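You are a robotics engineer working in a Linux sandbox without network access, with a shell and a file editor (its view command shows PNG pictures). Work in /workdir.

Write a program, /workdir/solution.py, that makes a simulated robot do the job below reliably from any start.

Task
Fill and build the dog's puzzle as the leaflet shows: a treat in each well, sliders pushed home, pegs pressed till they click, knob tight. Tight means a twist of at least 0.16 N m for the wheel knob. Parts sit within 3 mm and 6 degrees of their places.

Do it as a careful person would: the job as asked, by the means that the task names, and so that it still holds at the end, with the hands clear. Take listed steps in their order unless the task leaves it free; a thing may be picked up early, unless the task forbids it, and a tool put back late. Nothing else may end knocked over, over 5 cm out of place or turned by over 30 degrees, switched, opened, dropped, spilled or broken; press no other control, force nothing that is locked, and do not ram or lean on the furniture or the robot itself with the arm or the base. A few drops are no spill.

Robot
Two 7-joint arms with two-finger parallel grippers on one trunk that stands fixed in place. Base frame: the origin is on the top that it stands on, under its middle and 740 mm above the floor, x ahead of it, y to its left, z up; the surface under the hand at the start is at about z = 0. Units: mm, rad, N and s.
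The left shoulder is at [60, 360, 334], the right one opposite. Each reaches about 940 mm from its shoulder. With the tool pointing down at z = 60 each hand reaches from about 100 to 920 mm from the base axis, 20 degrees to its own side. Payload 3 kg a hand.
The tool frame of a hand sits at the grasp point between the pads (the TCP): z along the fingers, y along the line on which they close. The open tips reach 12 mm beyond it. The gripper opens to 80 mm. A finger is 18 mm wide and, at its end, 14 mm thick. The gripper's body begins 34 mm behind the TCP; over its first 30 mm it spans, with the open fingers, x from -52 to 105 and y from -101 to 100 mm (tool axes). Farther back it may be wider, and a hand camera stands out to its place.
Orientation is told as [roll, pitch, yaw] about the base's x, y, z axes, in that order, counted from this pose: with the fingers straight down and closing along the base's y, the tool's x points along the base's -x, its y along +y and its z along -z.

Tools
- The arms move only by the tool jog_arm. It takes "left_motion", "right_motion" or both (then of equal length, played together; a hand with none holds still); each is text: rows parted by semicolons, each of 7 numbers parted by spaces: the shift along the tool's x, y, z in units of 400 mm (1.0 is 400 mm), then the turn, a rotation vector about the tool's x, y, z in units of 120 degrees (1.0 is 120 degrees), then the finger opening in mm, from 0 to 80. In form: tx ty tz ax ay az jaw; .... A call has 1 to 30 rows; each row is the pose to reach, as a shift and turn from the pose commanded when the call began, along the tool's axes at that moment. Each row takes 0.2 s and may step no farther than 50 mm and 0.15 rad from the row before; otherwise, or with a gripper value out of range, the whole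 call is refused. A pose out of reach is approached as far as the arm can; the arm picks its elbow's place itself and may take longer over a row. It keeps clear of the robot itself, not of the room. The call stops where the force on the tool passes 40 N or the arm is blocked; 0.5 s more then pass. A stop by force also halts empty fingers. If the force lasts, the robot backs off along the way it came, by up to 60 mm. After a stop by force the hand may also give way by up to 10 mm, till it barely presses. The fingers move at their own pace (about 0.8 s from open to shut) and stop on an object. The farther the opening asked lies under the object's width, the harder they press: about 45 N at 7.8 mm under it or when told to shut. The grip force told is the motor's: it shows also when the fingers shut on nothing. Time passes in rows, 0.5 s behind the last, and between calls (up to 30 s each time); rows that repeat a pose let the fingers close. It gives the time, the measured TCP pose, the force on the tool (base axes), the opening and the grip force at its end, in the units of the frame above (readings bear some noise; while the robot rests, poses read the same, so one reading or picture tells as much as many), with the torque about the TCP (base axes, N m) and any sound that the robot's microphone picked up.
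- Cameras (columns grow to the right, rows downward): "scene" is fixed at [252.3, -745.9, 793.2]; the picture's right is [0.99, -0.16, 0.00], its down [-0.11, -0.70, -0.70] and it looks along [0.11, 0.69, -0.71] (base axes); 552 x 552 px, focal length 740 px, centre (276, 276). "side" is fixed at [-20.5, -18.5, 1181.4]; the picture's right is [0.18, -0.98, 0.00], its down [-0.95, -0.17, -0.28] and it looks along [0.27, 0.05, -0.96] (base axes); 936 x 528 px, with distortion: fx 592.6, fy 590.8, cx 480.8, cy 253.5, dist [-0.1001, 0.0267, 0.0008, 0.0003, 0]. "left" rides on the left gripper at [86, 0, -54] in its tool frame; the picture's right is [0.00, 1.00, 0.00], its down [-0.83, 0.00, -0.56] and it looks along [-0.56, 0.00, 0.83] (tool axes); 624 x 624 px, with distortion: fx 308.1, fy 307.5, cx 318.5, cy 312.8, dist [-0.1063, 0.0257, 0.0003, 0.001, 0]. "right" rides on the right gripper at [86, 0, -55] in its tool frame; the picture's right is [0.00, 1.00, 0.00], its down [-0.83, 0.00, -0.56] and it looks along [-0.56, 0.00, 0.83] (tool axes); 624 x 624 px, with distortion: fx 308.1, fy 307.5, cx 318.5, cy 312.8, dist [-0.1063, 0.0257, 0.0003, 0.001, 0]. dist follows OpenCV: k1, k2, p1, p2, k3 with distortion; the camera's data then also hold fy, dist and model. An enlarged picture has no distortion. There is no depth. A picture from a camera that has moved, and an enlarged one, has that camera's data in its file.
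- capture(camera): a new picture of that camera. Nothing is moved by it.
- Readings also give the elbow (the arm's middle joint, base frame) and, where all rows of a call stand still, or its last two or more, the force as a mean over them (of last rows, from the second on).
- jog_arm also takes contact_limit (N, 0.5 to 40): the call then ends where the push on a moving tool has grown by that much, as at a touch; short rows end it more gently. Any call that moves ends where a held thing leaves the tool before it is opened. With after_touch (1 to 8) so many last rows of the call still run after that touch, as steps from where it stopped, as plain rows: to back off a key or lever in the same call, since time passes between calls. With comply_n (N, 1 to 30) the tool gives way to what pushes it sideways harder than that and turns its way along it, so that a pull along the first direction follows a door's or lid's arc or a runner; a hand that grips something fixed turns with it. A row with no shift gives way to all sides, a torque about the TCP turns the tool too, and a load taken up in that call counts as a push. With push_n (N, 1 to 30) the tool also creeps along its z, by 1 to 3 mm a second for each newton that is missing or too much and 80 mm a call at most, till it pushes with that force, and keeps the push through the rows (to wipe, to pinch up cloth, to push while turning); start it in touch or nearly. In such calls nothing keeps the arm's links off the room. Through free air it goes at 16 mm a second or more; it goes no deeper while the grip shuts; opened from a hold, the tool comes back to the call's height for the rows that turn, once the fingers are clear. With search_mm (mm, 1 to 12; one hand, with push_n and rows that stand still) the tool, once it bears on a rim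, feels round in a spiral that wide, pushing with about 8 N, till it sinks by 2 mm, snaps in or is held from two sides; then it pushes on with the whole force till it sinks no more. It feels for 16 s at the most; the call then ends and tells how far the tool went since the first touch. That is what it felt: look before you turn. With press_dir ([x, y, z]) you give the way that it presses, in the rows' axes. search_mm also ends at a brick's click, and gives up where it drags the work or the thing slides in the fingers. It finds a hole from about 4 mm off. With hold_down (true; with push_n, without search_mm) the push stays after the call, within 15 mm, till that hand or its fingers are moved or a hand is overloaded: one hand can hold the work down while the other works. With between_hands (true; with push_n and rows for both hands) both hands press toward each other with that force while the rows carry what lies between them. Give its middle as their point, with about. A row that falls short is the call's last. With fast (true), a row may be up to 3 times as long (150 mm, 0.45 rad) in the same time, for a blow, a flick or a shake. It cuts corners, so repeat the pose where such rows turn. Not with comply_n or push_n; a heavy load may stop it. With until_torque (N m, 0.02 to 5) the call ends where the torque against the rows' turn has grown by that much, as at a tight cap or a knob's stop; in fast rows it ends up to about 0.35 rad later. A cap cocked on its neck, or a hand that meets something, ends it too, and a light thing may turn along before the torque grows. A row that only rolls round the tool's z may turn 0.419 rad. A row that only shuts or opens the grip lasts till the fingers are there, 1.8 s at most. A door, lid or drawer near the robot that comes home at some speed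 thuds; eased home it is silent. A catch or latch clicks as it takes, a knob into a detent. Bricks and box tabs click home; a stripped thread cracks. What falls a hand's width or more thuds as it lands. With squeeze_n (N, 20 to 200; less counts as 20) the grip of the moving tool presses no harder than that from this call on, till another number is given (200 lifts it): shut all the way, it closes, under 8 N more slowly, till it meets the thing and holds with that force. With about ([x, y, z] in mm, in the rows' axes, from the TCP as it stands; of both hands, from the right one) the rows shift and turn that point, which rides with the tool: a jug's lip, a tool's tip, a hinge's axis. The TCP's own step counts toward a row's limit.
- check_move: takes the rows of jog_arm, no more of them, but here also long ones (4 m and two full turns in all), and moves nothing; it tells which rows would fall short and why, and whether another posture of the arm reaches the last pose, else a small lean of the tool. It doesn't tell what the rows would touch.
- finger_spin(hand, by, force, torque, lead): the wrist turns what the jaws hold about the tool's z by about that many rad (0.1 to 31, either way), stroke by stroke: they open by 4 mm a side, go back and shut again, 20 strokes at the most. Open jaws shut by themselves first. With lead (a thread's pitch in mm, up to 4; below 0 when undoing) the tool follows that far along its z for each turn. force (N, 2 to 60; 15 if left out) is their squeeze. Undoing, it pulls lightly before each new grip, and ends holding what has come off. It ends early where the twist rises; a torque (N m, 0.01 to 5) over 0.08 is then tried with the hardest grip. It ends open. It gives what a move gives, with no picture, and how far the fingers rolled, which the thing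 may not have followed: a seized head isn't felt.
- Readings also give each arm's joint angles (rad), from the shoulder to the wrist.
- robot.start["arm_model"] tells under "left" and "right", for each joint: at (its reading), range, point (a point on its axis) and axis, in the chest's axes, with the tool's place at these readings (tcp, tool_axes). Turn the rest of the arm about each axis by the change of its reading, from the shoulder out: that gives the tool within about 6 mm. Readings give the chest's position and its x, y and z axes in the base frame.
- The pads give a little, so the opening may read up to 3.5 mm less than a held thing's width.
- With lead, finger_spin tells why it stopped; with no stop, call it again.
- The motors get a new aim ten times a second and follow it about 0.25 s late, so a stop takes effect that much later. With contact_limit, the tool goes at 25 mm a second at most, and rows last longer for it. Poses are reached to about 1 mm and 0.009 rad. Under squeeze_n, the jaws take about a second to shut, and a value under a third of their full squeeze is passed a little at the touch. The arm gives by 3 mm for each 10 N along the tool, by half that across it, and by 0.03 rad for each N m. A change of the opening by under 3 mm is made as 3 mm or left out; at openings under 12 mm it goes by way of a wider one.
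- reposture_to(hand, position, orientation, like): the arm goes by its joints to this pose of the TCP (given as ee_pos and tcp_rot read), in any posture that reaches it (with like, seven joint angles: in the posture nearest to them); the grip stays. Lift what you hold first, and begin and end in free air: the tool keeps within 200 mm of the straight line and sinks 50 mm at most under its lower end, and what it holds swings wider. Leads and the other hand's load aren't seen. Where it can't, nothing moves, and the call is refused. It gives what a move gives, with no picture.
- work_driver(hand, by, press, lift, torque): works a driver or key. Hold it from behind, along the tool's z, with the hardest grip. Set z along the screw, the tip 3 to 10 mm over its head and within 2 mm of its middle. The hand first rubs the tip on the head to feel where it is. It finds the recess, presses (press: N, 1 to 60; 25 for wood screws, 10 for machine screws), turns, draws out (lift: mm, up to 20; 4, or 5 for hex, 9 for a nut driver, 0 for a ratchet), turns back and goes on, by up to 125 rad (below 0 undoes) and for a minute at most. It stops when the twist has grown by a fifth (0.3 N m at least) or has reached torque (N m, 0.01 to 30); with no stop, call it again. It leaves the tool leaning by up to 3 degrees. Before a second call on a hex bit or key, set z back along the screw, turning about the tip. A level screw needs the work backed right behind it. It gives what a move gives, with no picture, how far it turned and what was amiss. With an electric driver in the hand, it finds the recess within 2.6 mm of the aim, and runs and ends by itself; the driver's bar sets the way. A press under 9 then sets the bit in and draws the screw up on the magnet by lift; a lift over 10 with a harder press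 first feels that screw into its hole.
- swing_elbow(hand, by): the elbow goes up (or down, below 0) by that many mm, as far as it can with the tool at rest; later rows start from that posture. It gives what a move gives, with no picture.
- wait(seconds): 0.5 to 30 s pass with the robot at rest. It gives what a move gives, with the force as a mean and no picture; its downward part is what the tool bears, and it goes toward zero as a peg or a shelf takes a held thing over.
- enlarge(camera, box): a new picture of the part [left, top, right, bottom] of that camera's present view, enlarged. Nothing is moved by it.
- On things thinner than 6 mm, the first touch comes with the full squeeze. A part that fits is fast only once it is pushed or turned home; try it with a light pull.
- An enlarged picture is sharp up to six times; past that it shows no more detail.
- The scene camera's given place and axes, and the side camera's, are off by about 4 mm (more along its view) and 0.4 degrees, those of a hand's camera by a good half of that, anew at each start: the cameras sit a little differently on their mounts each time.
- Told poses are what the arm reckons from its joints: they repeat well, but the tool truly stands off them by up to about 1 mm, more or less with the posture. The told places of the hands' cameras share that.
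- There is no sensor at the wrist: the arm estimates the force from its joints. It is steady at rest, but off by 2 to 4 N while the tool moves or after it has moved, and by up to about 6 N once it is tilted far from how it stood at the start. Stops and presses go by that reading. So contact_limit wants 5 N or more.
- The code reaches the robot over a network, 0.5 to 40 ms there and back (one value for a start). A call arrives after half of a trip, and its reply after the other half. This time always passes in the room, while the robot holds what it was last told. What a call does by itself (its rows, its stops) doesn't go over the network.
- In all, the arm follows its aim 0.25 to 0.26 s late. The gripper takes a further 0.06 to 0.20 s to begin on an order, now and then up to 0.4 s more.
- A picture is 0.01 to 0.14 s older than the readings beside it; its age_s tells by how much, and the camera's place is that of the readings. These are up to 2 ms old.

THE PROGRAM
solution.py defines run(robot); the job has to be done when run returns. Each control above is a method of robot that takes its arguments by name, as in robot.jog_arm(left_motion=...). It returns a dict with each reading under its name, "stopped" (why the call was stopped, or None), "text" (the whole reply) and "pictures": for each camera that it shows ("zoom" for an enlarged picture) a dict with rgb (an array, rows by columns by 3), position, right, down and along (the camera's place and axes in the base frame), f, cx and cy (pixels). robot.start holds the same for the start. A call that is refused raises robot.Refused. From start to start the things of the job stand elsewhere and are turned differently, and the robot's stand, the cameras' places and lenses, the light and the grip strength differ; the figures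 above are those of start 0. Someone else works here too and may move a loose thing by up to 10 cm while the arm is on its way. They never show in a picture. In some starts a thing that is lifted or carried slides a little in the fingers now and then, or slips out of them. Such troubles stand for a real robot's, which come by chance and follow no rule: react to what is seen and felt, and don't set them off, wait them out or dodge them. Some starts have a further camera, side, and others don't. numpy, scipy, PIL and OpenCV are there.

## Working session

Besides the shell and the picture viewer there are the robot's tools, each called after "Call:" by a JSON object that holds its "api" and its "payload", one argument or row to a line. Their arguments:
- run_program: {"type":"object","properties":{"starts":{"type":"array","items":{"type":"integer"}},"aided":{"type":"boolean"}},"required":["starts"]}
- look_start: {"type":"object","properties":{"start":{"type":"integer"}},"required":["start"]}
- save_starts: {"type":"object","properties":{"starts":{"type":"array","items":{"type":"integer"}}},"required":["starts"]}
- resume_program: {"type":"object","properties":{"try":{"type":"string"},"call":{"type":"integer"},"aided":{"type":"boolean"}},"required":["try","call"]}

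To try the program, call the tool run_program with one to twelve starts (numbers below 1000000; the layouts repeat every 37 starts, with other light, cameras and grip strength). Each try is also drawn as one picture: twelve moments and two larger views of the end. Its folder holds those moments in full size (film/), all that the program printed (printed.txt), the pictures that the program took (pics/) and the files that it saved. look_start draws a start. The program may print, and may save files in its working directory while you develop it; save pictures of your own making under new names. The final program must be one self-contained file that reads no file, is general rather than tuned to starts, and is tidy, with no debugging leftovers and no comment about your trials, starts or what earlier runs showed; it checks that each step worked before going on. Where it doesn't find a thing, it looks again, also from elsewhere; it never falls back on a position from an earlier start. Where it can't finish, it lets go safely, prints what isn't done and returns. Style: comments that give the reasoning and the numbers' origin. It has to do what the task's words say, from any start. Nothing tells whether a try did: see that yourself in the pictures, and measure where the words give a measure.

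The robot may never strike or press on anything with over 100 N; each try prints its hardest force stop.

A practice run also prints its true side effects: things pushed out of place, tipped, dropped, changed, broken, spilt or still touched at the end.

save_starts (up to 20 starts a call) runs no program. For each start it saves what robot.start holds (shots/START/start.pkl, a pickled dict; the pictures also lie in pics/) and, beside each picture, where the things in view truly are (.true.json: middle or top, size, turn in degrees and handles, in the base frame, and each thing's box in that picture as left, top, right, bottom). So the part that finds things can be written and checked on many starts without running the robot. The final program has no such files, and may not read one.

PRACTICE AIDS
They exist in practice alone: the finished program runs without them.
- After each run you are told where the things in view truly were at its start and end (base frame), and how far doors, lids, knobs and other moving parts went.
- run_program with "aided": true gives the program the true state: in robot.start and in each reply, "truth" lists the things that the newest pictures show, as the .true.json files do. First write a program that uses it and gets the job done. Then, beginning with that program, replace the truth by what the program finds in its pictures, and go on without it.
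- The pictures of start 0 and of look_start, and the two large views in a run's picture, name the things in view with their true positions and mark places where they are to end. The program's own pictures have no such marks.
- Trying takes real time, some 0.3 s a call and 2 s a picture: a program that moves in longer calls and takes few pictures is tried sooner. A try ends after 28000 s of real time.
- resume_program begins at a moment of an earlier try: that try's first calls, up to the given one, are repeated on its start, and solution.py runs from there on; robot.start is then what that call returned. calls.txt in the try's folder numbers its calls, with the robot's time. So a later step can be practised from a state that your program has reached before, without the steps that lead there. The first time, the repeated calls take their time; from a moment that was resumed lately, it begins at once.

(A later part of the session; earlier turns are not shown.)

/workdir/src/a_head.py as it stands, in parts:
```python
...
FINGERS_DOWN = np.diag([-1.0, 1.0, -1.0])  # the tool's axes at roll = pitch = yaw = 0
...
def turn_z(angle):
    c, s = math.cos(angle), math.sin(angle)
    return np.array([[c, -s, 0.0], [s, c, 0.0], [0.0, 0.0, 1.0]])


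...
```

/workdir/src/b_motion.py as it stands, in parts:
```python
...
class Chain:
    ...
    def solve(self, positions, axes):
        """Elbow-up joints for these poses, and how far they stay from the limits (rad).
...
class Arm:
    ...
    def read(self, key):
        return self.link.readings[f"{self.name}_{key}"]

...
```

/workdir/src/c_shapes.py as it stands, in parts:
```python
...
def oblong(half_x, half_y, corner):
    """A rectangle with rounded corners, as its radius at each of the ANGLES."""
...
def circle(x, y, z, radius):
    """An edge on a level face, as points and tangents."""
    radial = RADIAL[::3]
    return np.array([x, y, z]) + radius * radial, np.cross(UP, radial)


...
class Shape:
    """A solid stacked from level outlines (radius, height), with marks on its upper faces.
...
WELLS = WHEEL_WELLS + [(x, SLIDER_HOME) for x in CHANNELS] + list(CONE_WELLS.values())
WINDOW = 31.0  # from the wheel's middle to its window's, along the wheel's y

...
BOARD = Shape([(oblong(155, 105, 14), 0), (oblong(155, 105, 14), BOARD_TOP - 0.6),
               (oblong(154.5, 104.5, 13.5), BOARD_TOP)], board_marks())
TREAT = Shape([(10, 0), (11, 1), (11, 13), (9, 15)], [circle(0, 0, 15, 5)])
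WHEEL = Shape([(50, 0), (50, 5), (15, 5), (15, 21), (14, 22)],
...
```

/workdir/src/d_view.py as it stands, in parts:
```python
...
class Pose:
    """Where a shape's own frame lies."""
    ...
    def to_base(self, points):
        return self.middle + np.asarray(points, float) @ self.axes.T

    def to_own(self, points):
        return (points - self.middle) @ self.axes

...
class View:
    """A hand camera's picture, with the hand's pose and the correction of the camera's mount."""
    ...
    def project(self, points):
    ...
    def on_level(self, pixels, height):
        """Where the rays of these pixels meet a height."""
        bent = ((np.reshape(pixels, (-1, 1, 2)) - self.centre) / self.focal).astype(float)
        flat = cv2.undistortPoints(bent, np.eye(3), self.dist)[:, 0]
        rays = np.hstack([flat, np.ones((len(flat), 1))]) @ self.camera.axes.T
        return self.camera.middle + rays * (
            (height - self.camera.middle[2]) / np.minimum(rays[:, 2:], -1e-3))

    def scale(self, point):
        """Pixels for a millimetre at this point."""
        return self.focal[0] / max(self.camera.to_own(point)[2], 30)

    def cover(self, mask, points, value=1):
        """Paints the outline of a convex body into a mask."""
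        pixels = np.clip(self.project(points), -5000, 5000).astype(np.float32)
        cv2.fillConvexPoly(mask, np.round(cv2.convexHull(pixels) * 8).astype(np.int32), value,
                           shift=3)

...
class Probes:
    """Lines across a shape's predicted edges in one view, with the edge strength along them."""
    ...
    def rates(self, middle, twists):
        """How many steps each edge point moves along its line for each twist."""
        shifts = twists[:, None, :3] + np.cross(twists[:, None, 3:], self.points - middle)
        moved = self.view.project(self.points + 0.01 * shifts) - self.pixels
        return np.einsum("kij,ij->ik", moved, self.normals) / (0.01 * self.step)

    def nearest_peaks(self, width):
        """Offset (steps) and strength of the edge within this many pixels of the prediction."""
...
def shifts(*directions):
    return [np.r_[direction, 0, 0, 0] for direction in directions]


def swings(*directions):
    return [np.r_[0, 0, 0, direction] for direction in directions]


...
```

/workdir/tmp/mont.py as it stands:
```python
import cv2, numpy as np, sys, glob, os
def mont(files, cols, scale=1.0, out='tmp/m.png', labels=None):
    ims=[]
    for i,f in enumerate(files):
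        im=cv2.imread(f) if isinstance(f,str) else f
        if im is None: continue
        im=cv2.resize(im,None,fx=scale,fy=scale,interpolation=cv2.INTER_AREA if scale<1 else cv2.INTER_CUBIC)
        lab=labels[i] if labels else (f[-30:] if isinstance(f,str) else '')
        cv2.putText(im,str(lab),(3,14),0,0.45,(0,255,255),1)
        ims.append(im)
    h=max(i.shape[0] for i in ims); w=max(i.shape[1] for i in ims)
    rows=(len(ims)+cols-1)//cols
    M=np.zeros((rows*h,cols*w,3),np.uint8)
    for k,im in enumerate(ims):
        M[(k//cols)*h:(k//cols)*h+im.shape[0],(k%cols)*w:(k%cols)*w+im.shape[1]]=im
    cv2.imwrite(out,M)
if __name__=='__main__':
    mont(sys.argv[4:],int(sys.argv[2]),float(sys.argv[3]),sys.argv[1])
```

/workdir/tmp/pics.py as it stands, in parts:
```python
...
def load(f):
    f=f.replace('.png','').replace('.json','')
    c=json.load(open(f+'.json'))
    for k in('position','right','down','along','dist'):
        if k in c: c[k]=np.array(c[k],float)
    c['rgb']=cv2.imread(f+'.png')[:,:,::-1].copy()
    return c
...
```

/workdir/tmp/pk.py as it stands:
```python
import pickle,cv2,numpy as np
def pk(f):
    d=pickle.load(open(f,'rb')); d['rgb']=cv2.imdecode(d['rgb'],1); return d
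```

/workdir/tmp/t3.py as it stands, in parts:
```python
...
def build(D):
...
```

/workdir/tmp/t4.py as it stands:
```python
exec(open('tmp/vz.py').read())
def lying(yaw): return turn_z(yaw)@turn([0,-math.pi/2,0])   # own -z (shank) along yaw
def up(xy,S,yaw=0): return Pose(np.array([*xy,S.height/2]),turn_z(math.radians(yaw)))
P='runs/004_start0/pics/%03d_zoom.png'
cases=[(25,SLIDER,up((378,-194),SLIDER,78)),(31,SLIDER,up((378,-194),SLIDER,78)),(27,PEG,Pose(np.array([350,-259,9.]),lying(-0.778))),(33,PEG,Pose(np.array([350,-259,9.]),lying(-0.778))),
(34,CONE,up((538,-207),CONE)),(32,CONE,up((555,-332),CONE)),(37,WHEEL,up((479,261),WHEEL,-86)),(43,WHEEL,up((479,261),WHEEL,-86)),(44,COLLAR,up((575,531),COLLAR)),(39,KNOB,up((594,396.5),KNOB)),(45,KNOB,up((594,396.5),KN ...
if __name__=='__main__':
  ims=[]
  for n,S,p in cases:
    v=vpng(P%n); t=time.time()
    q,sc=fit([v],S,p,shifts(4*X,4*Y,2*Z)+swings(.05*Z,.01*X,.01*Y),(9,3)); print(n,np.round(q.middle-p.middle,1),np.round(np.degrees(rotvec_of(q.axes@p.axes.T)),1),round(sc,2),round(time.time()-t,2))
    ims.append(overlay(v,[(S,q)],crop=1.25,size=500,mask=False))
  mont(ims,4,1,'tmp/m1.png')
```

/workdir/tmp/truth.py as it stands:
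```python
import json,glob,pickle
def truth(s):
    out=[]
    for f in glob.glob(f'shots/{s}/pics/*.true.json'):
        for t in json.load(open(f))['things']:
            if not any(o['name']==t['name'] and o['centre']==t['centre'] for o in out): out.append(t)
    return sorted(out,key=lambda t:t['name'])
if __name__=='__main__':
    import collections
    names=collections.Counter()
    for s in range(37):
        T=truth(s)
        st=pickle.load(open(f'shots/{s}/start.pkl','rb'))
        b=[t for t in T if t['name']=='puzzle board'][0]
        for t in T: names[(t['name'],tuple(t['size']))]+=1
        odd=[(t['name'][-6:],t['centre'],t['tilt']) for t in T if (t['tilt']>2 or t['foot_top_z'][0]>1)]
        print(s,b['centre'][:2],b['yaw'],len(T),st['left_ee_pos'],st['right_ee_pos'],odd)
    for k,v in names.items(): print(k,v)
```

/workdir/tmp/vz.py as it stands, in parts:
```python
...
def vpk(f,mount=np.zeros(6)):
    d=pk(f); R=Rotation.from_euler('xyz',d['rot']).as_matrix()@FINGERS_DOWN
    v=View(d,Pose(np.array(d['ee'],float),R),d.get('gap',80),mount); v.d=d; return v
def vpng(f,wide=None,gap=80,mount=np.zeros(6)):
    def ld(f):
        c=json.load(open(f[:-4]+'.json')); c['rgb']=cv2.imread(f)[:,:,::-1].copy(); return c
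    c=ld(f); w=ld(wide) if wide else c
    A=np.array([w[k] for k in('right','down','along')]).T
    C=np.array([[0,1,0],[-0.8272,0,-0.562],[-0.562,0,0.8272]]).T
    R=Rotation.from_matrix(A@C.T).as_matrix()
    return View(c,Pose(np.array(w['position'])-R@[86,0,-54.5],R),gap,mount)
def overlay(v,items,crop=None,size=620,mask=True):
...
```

View /workdir/tmp/m1.png

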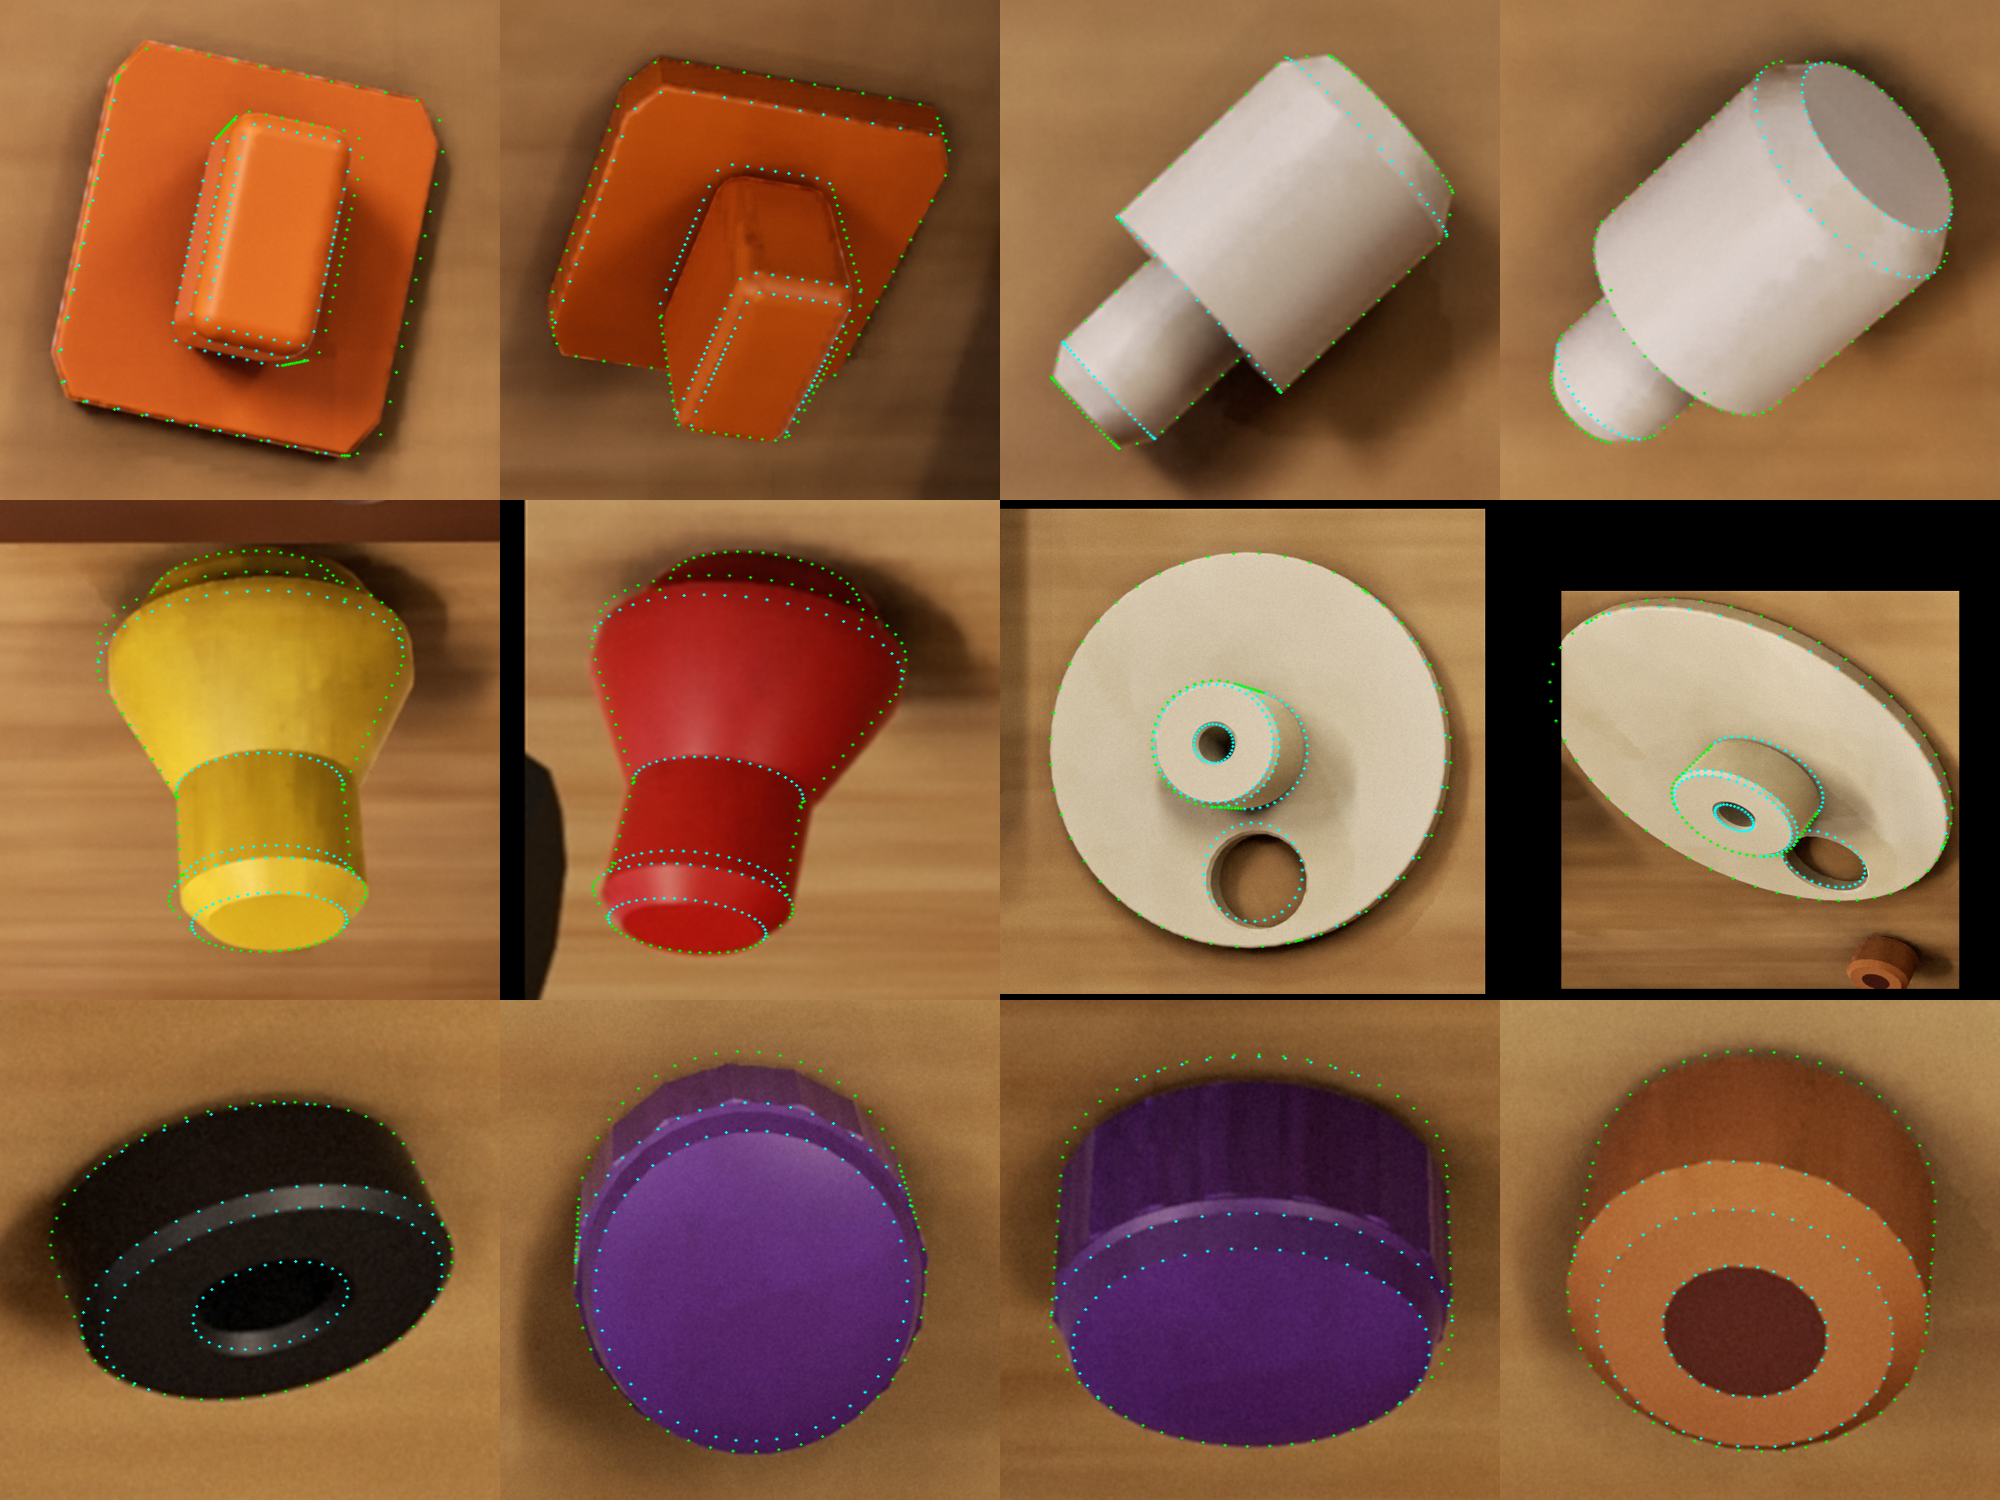

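```bash
cd /workdir; cat > tmp/t5.py <<'E'
exec(open('tmp/t4.py').read().split("if __name__")[0])
from scipy.spatial import cKDTree
def refine(name,build,D,obs,its=6,prior=3.):
    keys=list(D); G=lambda D:build(type('G',(),D)); poses=[p for v,p in obs]
    for it in range(its):
        S=G(D); dP=[]
        for k in keys:
            E=dict(D); E[k]+=1e-4; S2=G(E)
            dP.append((S2.points-S.points)/1e-4 if S2.points.shape==S.points.shape else 0*S.points)
        tree=cKDTree(S.points); N=np.zeros((len(keys),)*2); b=np.zeros(len(keys)); sc=[]
        for i,(v,_) in enumerate(obs):
            tw=shifts(3*X,3*Y,3*Z)+swings(.05*Z,.005*X,.005*Y)
            poses[i],s=fit([v],S,poses[i],tw,(8,3) if it==0 else (2,)); sc.append(round(s,2)); q=poses[i]
            pr=Probes(v,S,q,2.5); off,w=pr.nearest_peaks((1.0 if it<its-2 else 0.4)*v.scale(q.middle)); idx=tree.query(pr.own)[1]; mm=pr.step/v.scale(q.middle)
            A=np.stack([((v.project(q.to_base(pr.own+0.01*d[idx]))-pr.pixels)*pr.normals).sum(1)/0.01/v.scale(q.middle) for d in dP],1)
            Bm=pr.rates(q.middle,np.array(tw))*mm; r=off*mm
            K=np.linalg.inv((Bm.T*w)@Bm+0.1*np.eye(6)); AB=(A.T*w)@Bm
            N+=(A.T*w)@A-AB@K@AB.T; b+=(A.T*w)@r-AB@K@((Bm.T*w)@r)
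        x=np.linalg.solve(N+np.eye(len(keys))*prior,b)
        for k,d in zip(keys,x): D[k]=round(float(D[k]+d),2)
    print(name,D,sc,[np.round(q.middle-p.middle,1).tolist() for q,(v,p) in zip(poses,obs)])
    return [overlay(v,[(G(D),q)],crop=1.2,size=500,mask=False) for (v,_),q in zip(obs,poses)]
def O(S): return [(vpng(P%n),p) for n,s,p in cases if s is S]
if __name__=='__main__':
  ims=[]
  ims+=refine('slider',lambda g:Shape([(oblong(20,g.hy,g.c),0),(oblong(20,g.hy,g.c),g.t),(oblong(g.a,g.b,2),g.t),(oblong(g.a,g.b,2),g.h),(oblong(g.a-1.2,g.b-1.2,1),27)]),dict(hy=22.,c=5.,t=6.,a=7.,b=13.,h=25.5),O(SLIDER))
  ims+=refine('peg',lambda g:Shape([(g.a,0),(g.b,g.c),(g.b,g.d),(9,g.d),(9,g.e),(g.f,g.h)]),dict(a=3.7,b=5.,c=2.5,d=12.,e=29.5,f=7.,h=32.),O(PEG))
  ims+=refine('cone',lambda g:Shape([(g.a,0),(g.b,g.c),(19,g.c),(19,g.d),(g.n,g.e),(g.m,g.f),(g.t,41)]),dict(a=12.5,b=13.5,c=6.5,d=9.,n=10.5,e=25.,m=11.,f=38.,t=8.),O(CONE))
  ims+=refine('wheel',lambda g:Shape([(g.r,0),(g.r,g.t),(15,g.t),(15,g.h),(g.c,22)],[circle(0,0,22,g.b),circle(0,g.w,g.t,g.wr)]),dict(r=50.,t=5.,h=21.,c=14.,b=4.6,w=32.,wr=12.5),O(WHEEL))
  ims+=refine('knob',lambda g:Shape([(g.r,0),(g.r,g.a),(g.t,g.h)]),dict(r=16.6,a=14.,t=15.,h=16.),O(KNOB))
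  ims+=refine('treat',lambda g:Shape([(g.a,0),(11,1),(11,g.b),(g.c,15)],[circle(0,0,15,g.s)]),dict(a=10.,b=13.,c=9.,s=5.),O(TREAT))
  ims+=refine('collar',lambda g:Shape([(g.a,0),(12,1),(12,g.b),(g.c,9)],[circle(0,0,9,g.s)]),dict(a=11.,b=8.,c=11.,s=5.),O(COLLAR))
  mont(ims,4,1,'tmp/m1.png')
E
python3 tmp/t5.py
```

```text
slider {'hy': 21.85, 'c': 5.87, 't': 6.0, 'a': 6.81, 'b': 12.62, 'h': 25.5} [0.83, 0.79] [[4.8, 2.0, 1.4], [1.9, 3.5, 1.5]]
peg {'a': 3.54, 'b': 5.06, 'c': 2.2, 'd': 11.84, 'e': 29.05, 'f': 7.06, 'h': 32.02} [0.84, 0.81] [[4.9, 1.9, 1.2], [0.8, 2.5, 2.9]]
cone {'a': 13.6, 'b': 13.63, 'c': 7.03, 'd': 9.89, 'n': 10.81, 'e': 25.06, 'm': 10.84, 'f': 38.0, 't': 7.76} [0.82, 0.84] [[-0.5, 3.7, 3.7], [2.8, 2.5, 1.6]]
wheel {'r': 51.18, 't': 5.37, 'h': 20.57, 'c': 14.16, 'b': 5.19, 'w': 34.0, 'wr': 12.28} [0.77, 0.76] [[-2.0, -2.8, 2.5], [-2.7, -3.0, 1.1]]
knob {'r': 16.8, 'a': 13.14, 't': 15.43, 'h': 15.8} [0.89, 0.88] [[-0.3, -3.3, 3.7], [-2.9, -3.2, 2.0]]
treat {'a': 10.0, 'b': 12.64, 'c': 9.04, 's': 4.9} [0.89] [[-1.9, -2.9, -0.7]]
collar {'a': 10.87, 'b': 7.81, 'c': 11.0, 's': 5.47} [0.93] [[-2.7, -2.0, 0.0]]
```

View /workdir/tmp/m1.png

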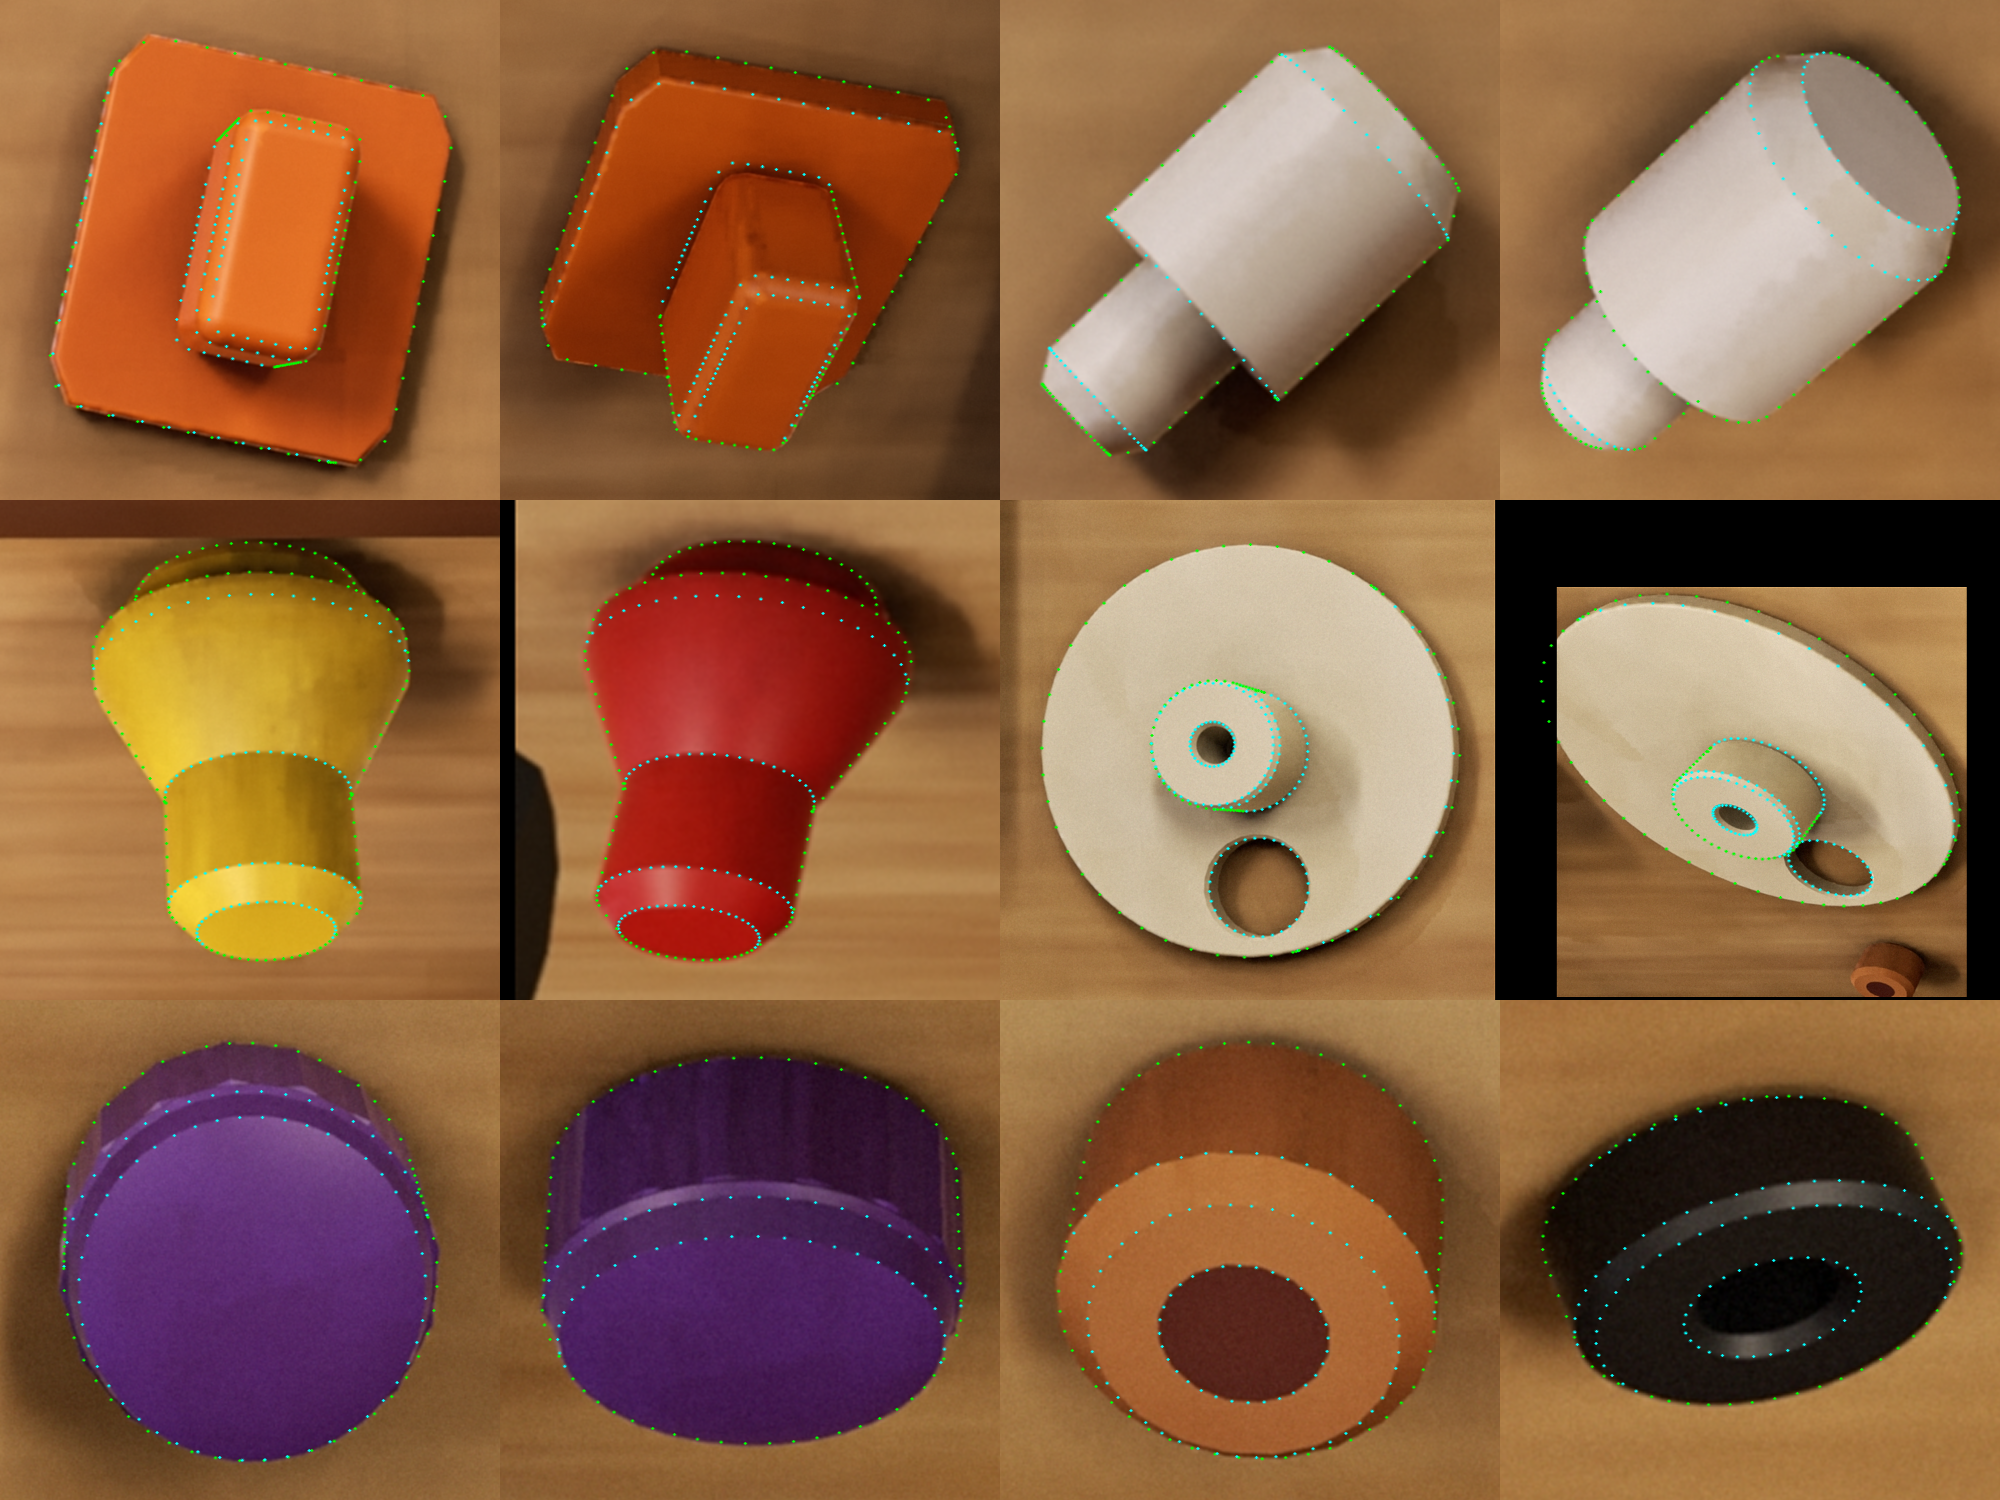

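```bash
cd /workdir; python3 - <<'E'
s=open('src/c_shapes.py').read()
i=s.index('TREAT = Shape')
s=s[:i]+'''TREAT = Shape([(10, 0), (11, 1), (11, 12.7), (9, 15)], [circle(0, 0, 15, 5)])
WHEEL = Shape([(50.6, 0), (50.6, 5.3), (14.9, 5.3), (14.9, 20.7), (14, 22)],
              [circle(0, 0, 22, 5.1), circle(0, WINDOW, 5.3, 12.2)])
COLLAR = Shape([(11, 0), (12, 1), (12, 8), (11, 9)], [circle(0, 0, 9, 5.4)])
KNOB = Shape([(10, 0), (10, 3), (16.8, 3), (16.8, 16.2), (15.4, 19)])
SLIDER = Shape([(oblong(20, 22, 5.9), 0), (oblong(20, 22, 5.9), 6), (oblong(7, 12.8, 2), 6),
                (oblong(7, 12.8, 2), 25.5), (oblong(5.8, 11.6, 1), 27)])
PEG = Shape([(3.5, 0), (5, 2.2), (5, 12), (9, 12), (9, 29), (7, 32)])
CONE = Shape([(13.5, 0), (13.5, 7), (19, 7), (19, 10), (10.9, 25), (10.9, 38), (7.8, 41)])


'''
s=s.replace("WINDOW = 31.0","WINDOW = 33.7")
open('src/c_shapes.py','w').write(s)
E
cat >> tmp/vz.py <<'E'
SETS=[('010',7),('010',11),('010',17),('010',19),('011',2),('011',9),('011',20),('011',24)]
def vstart(s,cam):
    st=pickle.load(open(f'/workdir/shots/{s}/start.pkl','rb'))
    R=Rotation.from_euler('xyz',st[cam+'_tcp_rot']).as_matrix()@FINGERS_DOWN
    return View(st['pictures'][cam],Pose(np.array(st[cam+'_ee_pos'],float),R),80,np.zeros(6))
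def allviews(starts=True):
    mounts=pickle.load(open('/workdir/tmp/mounts.pkl','rb'))
    for run,s in SETS:
        for H in 'LR':
            for n in('s%s0','s%s1','c%s0','c%s1','c%s2'): yield s,n%H,vpk(f'/workdir/runs/{run}_start{s}/{n%H}.pkl',mounts[s,H])
    if starts:
        for s in list(range(37))+[37,74,111]:
            for cam in('left','right'): yield s,cam,vstart(s,cam)
E
cat > tmp/t6.py <<'E'
exec(open('tmp/vz.py').read())
import collections
SH={'round dog treat':TREAT,'window wheel':WHEEL,'wheel collar':COLLAR,'puzzle slider':SLIDER,'red cone':CONE,'yellow cone':CONE,'blue cone':CONE,'puzzle board':BOARD}
acc=collections.defaultdict(list); woods=[]
for s,n,v in allviews():
    lg=np.log(cv2.GaussianBlur(v.rgb.astype(np.float32),(0,0),1)+12); L=(lg[...,0]+2*lg[...,1]+lg[...,2])/4; a=lg[...,0]-lg[...,1]; b=lg[...,2]-lg[...,1]
    F=np.dstack([L,a,b]); G=np.mgrid[0:624:4,0:624:4].transpose(1,2,0)[...,::-1].reshape(-1,2); P=v.on_level(G,0); f=F[G[:,1],G[:,0]]
    ok=(P[:,0]>100)&(P[:,0]<650)&(abs(P[:,1])<520)&(v.free[G[:,1],G[:,0]]>0)&(f[:,1]>0.1)&(f[:,2]<-0.2)
    if ok.sum()<200: continue
    w=np.median(f[ok],0); woods.append((s,n,w))
    acc['wood'].append(f[ok][::20]-w)
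    for t in truth(s):
        if t['name'] not in SH: continue
        S=SH[t['name']]; c=np.array(t['centre'],float)
        if S is BOARD: c[2]=15.5
        m=np.zeros((624,624),np.uint8); r=0.5 if S is not BOARD else 0.9
        if v.camera.to_own(c)[2]<50: continue
        v.cover(m,Pose(c,turn_z(math.radians(t['yaw']))).to_base(S.hull*r)); m&=v.free
        if m.sum()>10: x=F[m>0]-w; acc[t['name']].append(x[np.random.randint(len(x),size=60)])
for s,n,w in woods[:30]: print(s,n,np.round(w,2),end='; ')
W=np.array([w for _,_,w in woods]); print('\nwood range',W.min(0),W.max(0))
im=np.zeros((900,1800,3),np.uint8); cols={'wood':(90,130,170),'round dog treat':(255,255,255),'window wheel':(0,255,0),'wheel collar':(128,128,128),'puzzle slider':(0,128,255),'red cone':(0,0,255),'yellow cone':(0,255,255),'blue cone':(255,0,0),'puzzle board':(160,160,0)}
for k,x in acc.items():
    x=np.vstack(x); print(k,len(x),[np.round(np.percentile(x[:,i],[5,25,50,75,95]),2).tolist() for i in range(3)])
    for p in x[np.random.randint(len(x),size=3000)]:
        cv2.circle(im,(int(450+p[1]*250),int(550-p[2]*250)),1,cols[k],-1); cv2.circle(im,(int(1350+p[1]*250),int(250-p[0]*250)),1,cols[k],-1)
for g in np.arange(-1.5,1.6,.5):
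    for x0 in(450,1350): cv2.line(im,(int(x0+g*250),0),(int(x0+g*250),899),(50,50,50))
for g in np.arange(-3,3,.5): cv2.line(im,(0,int(550-g*250)),(899,int(550-g*250)),(50,50,50)); cv2.line(im,(900,int(250-g*250)),(1799,int(250-g*250)),(50,50,50))
cv2.imwrite('tmp/m1.png',im)
E
python3 tmp/t6.py
```

```text
7 sL0 [ 4.83  0.3  -0.43]; 7 sL1 [ 4.93  0.29 -0.43]; 7 cL0 [ 4.77  0.31 -0.44]; 7 cL1 [ 4.77  0.3  -0.42]; 7 cL2 [ 4.77  0.3  -0.42]; 7 sR0 [ 4.85  0.26 -0.38]; 7 sR1 [ 4.84  0.26 -0.38]; 7 cR0 [ 4.64  0.28 -0.42]; 7 cR1 [ 4.68  0.28 -0.42]; 7 cR2 [ 4.67  0.28 -0.41]; 11 sL0 [ 4.92  0.27 -0.41]; 11 sL1 [ 5.05  0.25 -0.42]; 11 cL0 [ 5.01  0.27 -0.42]; 11 cL1 [ 4.82  0.27 -0.42]; 11 cL2 [ 4.95  0.24 -0.38]; 11 sR0 [ 4.85  0.24 -0.38]; 11 sR1 [ 4.75  0.25 -0.39]; 11 cR0 [ 4.71  0.27 -0.41]; 11 cR1 [ 4.67  0.27 -0.42]; 11 cR2 [ 4.72  0.26 -0.39]; 17 sL0 [ 4.7   0.3  -0.43]; 17 sL1 [ 4.89  0.28 -0.44]; 17 cL0 [ 4.75  0.29 -0.43]; 17 cL1 [ 4.74  0.31 -0.45]; 17 cL2 [ 4.74  0.29 -0.4 ]; 17 sR0 [ 4.88  0.26 -0.39]; 17 sR1 [ 4.8   0.27 -0.39]; 17 cR0 [ 4.65  0.29 -0.43]; 17 cR1 [ 4.72  0.29 -0.43]; 17 cR2 [ 4.63  0.28 -0.4 ]; 
wood range [ 4.4352493   0.20467043 -0.5191047 ] [ 5.0489635   0.3405156  -0.35983706]
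wood 54822 [[-0.64, -0.16, 0.0, 0.13, 0.28], [-0.09, -0.04, 0.0, 0.03, 0.1], [-0.11, -0.04, -0.0, 0.03, 0.09]]
puzzle board 8640 [[-1.75, -0.67, -0.27, -0.13, 0.03], [-1.3, -1.12, -1.01, -0.86, -0.53], [0.29, 0.36, 0.38, 0.4, 0.44]]
puzzle slider 7080 [[-1.33, -0.99, -0.71, -0.3, 0.03], [0.26, 0.42, 0.59, 0.7, 0.83], [-0.77, -0.61, -0.47, -0.31, -0.07]]
round dog treat 30240 [[-1.26, -0.91, -0.6, -0.36, -0.16], [0.2, 0.24, 0.29, 0.39, 0.5], [-0.27, -0.16, -0.1, -0.06, 0.08]]
wheel collar 4860 [[-2.02, -1.66, -1.4, -1.17, -0.7], [-0.24, -0.2, -0.15, -0.07, 0.24], [-0.08, 0.26, 0.33, 0.37, 0.42]]
window wheel 6060 [[-0.44, 0.04, 0.27, 0.4, 0.52], [-0.23, -0.2, -0.18, -0.16, -0.09], [0.1, 0.19, 0.23, 0.27, 0.32]]
yellow cone 3660 [[-0.8, -0.39, -0.14, 0.06, 0.32], [-0.15, -0.08, -0.01, 0.05, 0.16], [-1.14, -1.04, -0.94, -0.78, -0.51]]
blue cone 2520 [[-1.34, -1.08, -0.84, -0.56, -0.21], [-0.82, -0.71, -0.63, -0.55, -0.33], [0.79, 0.91, 0.96, 1.01, 1.09]]
red cone 3120 [[-1.54, -1.34, -1.1, -0.82, -0.47], [0.82, 1.07, 1.22, 1.33, 1.45], [0.07, 0.18, 0.23, 0.29, 0.35]]
```

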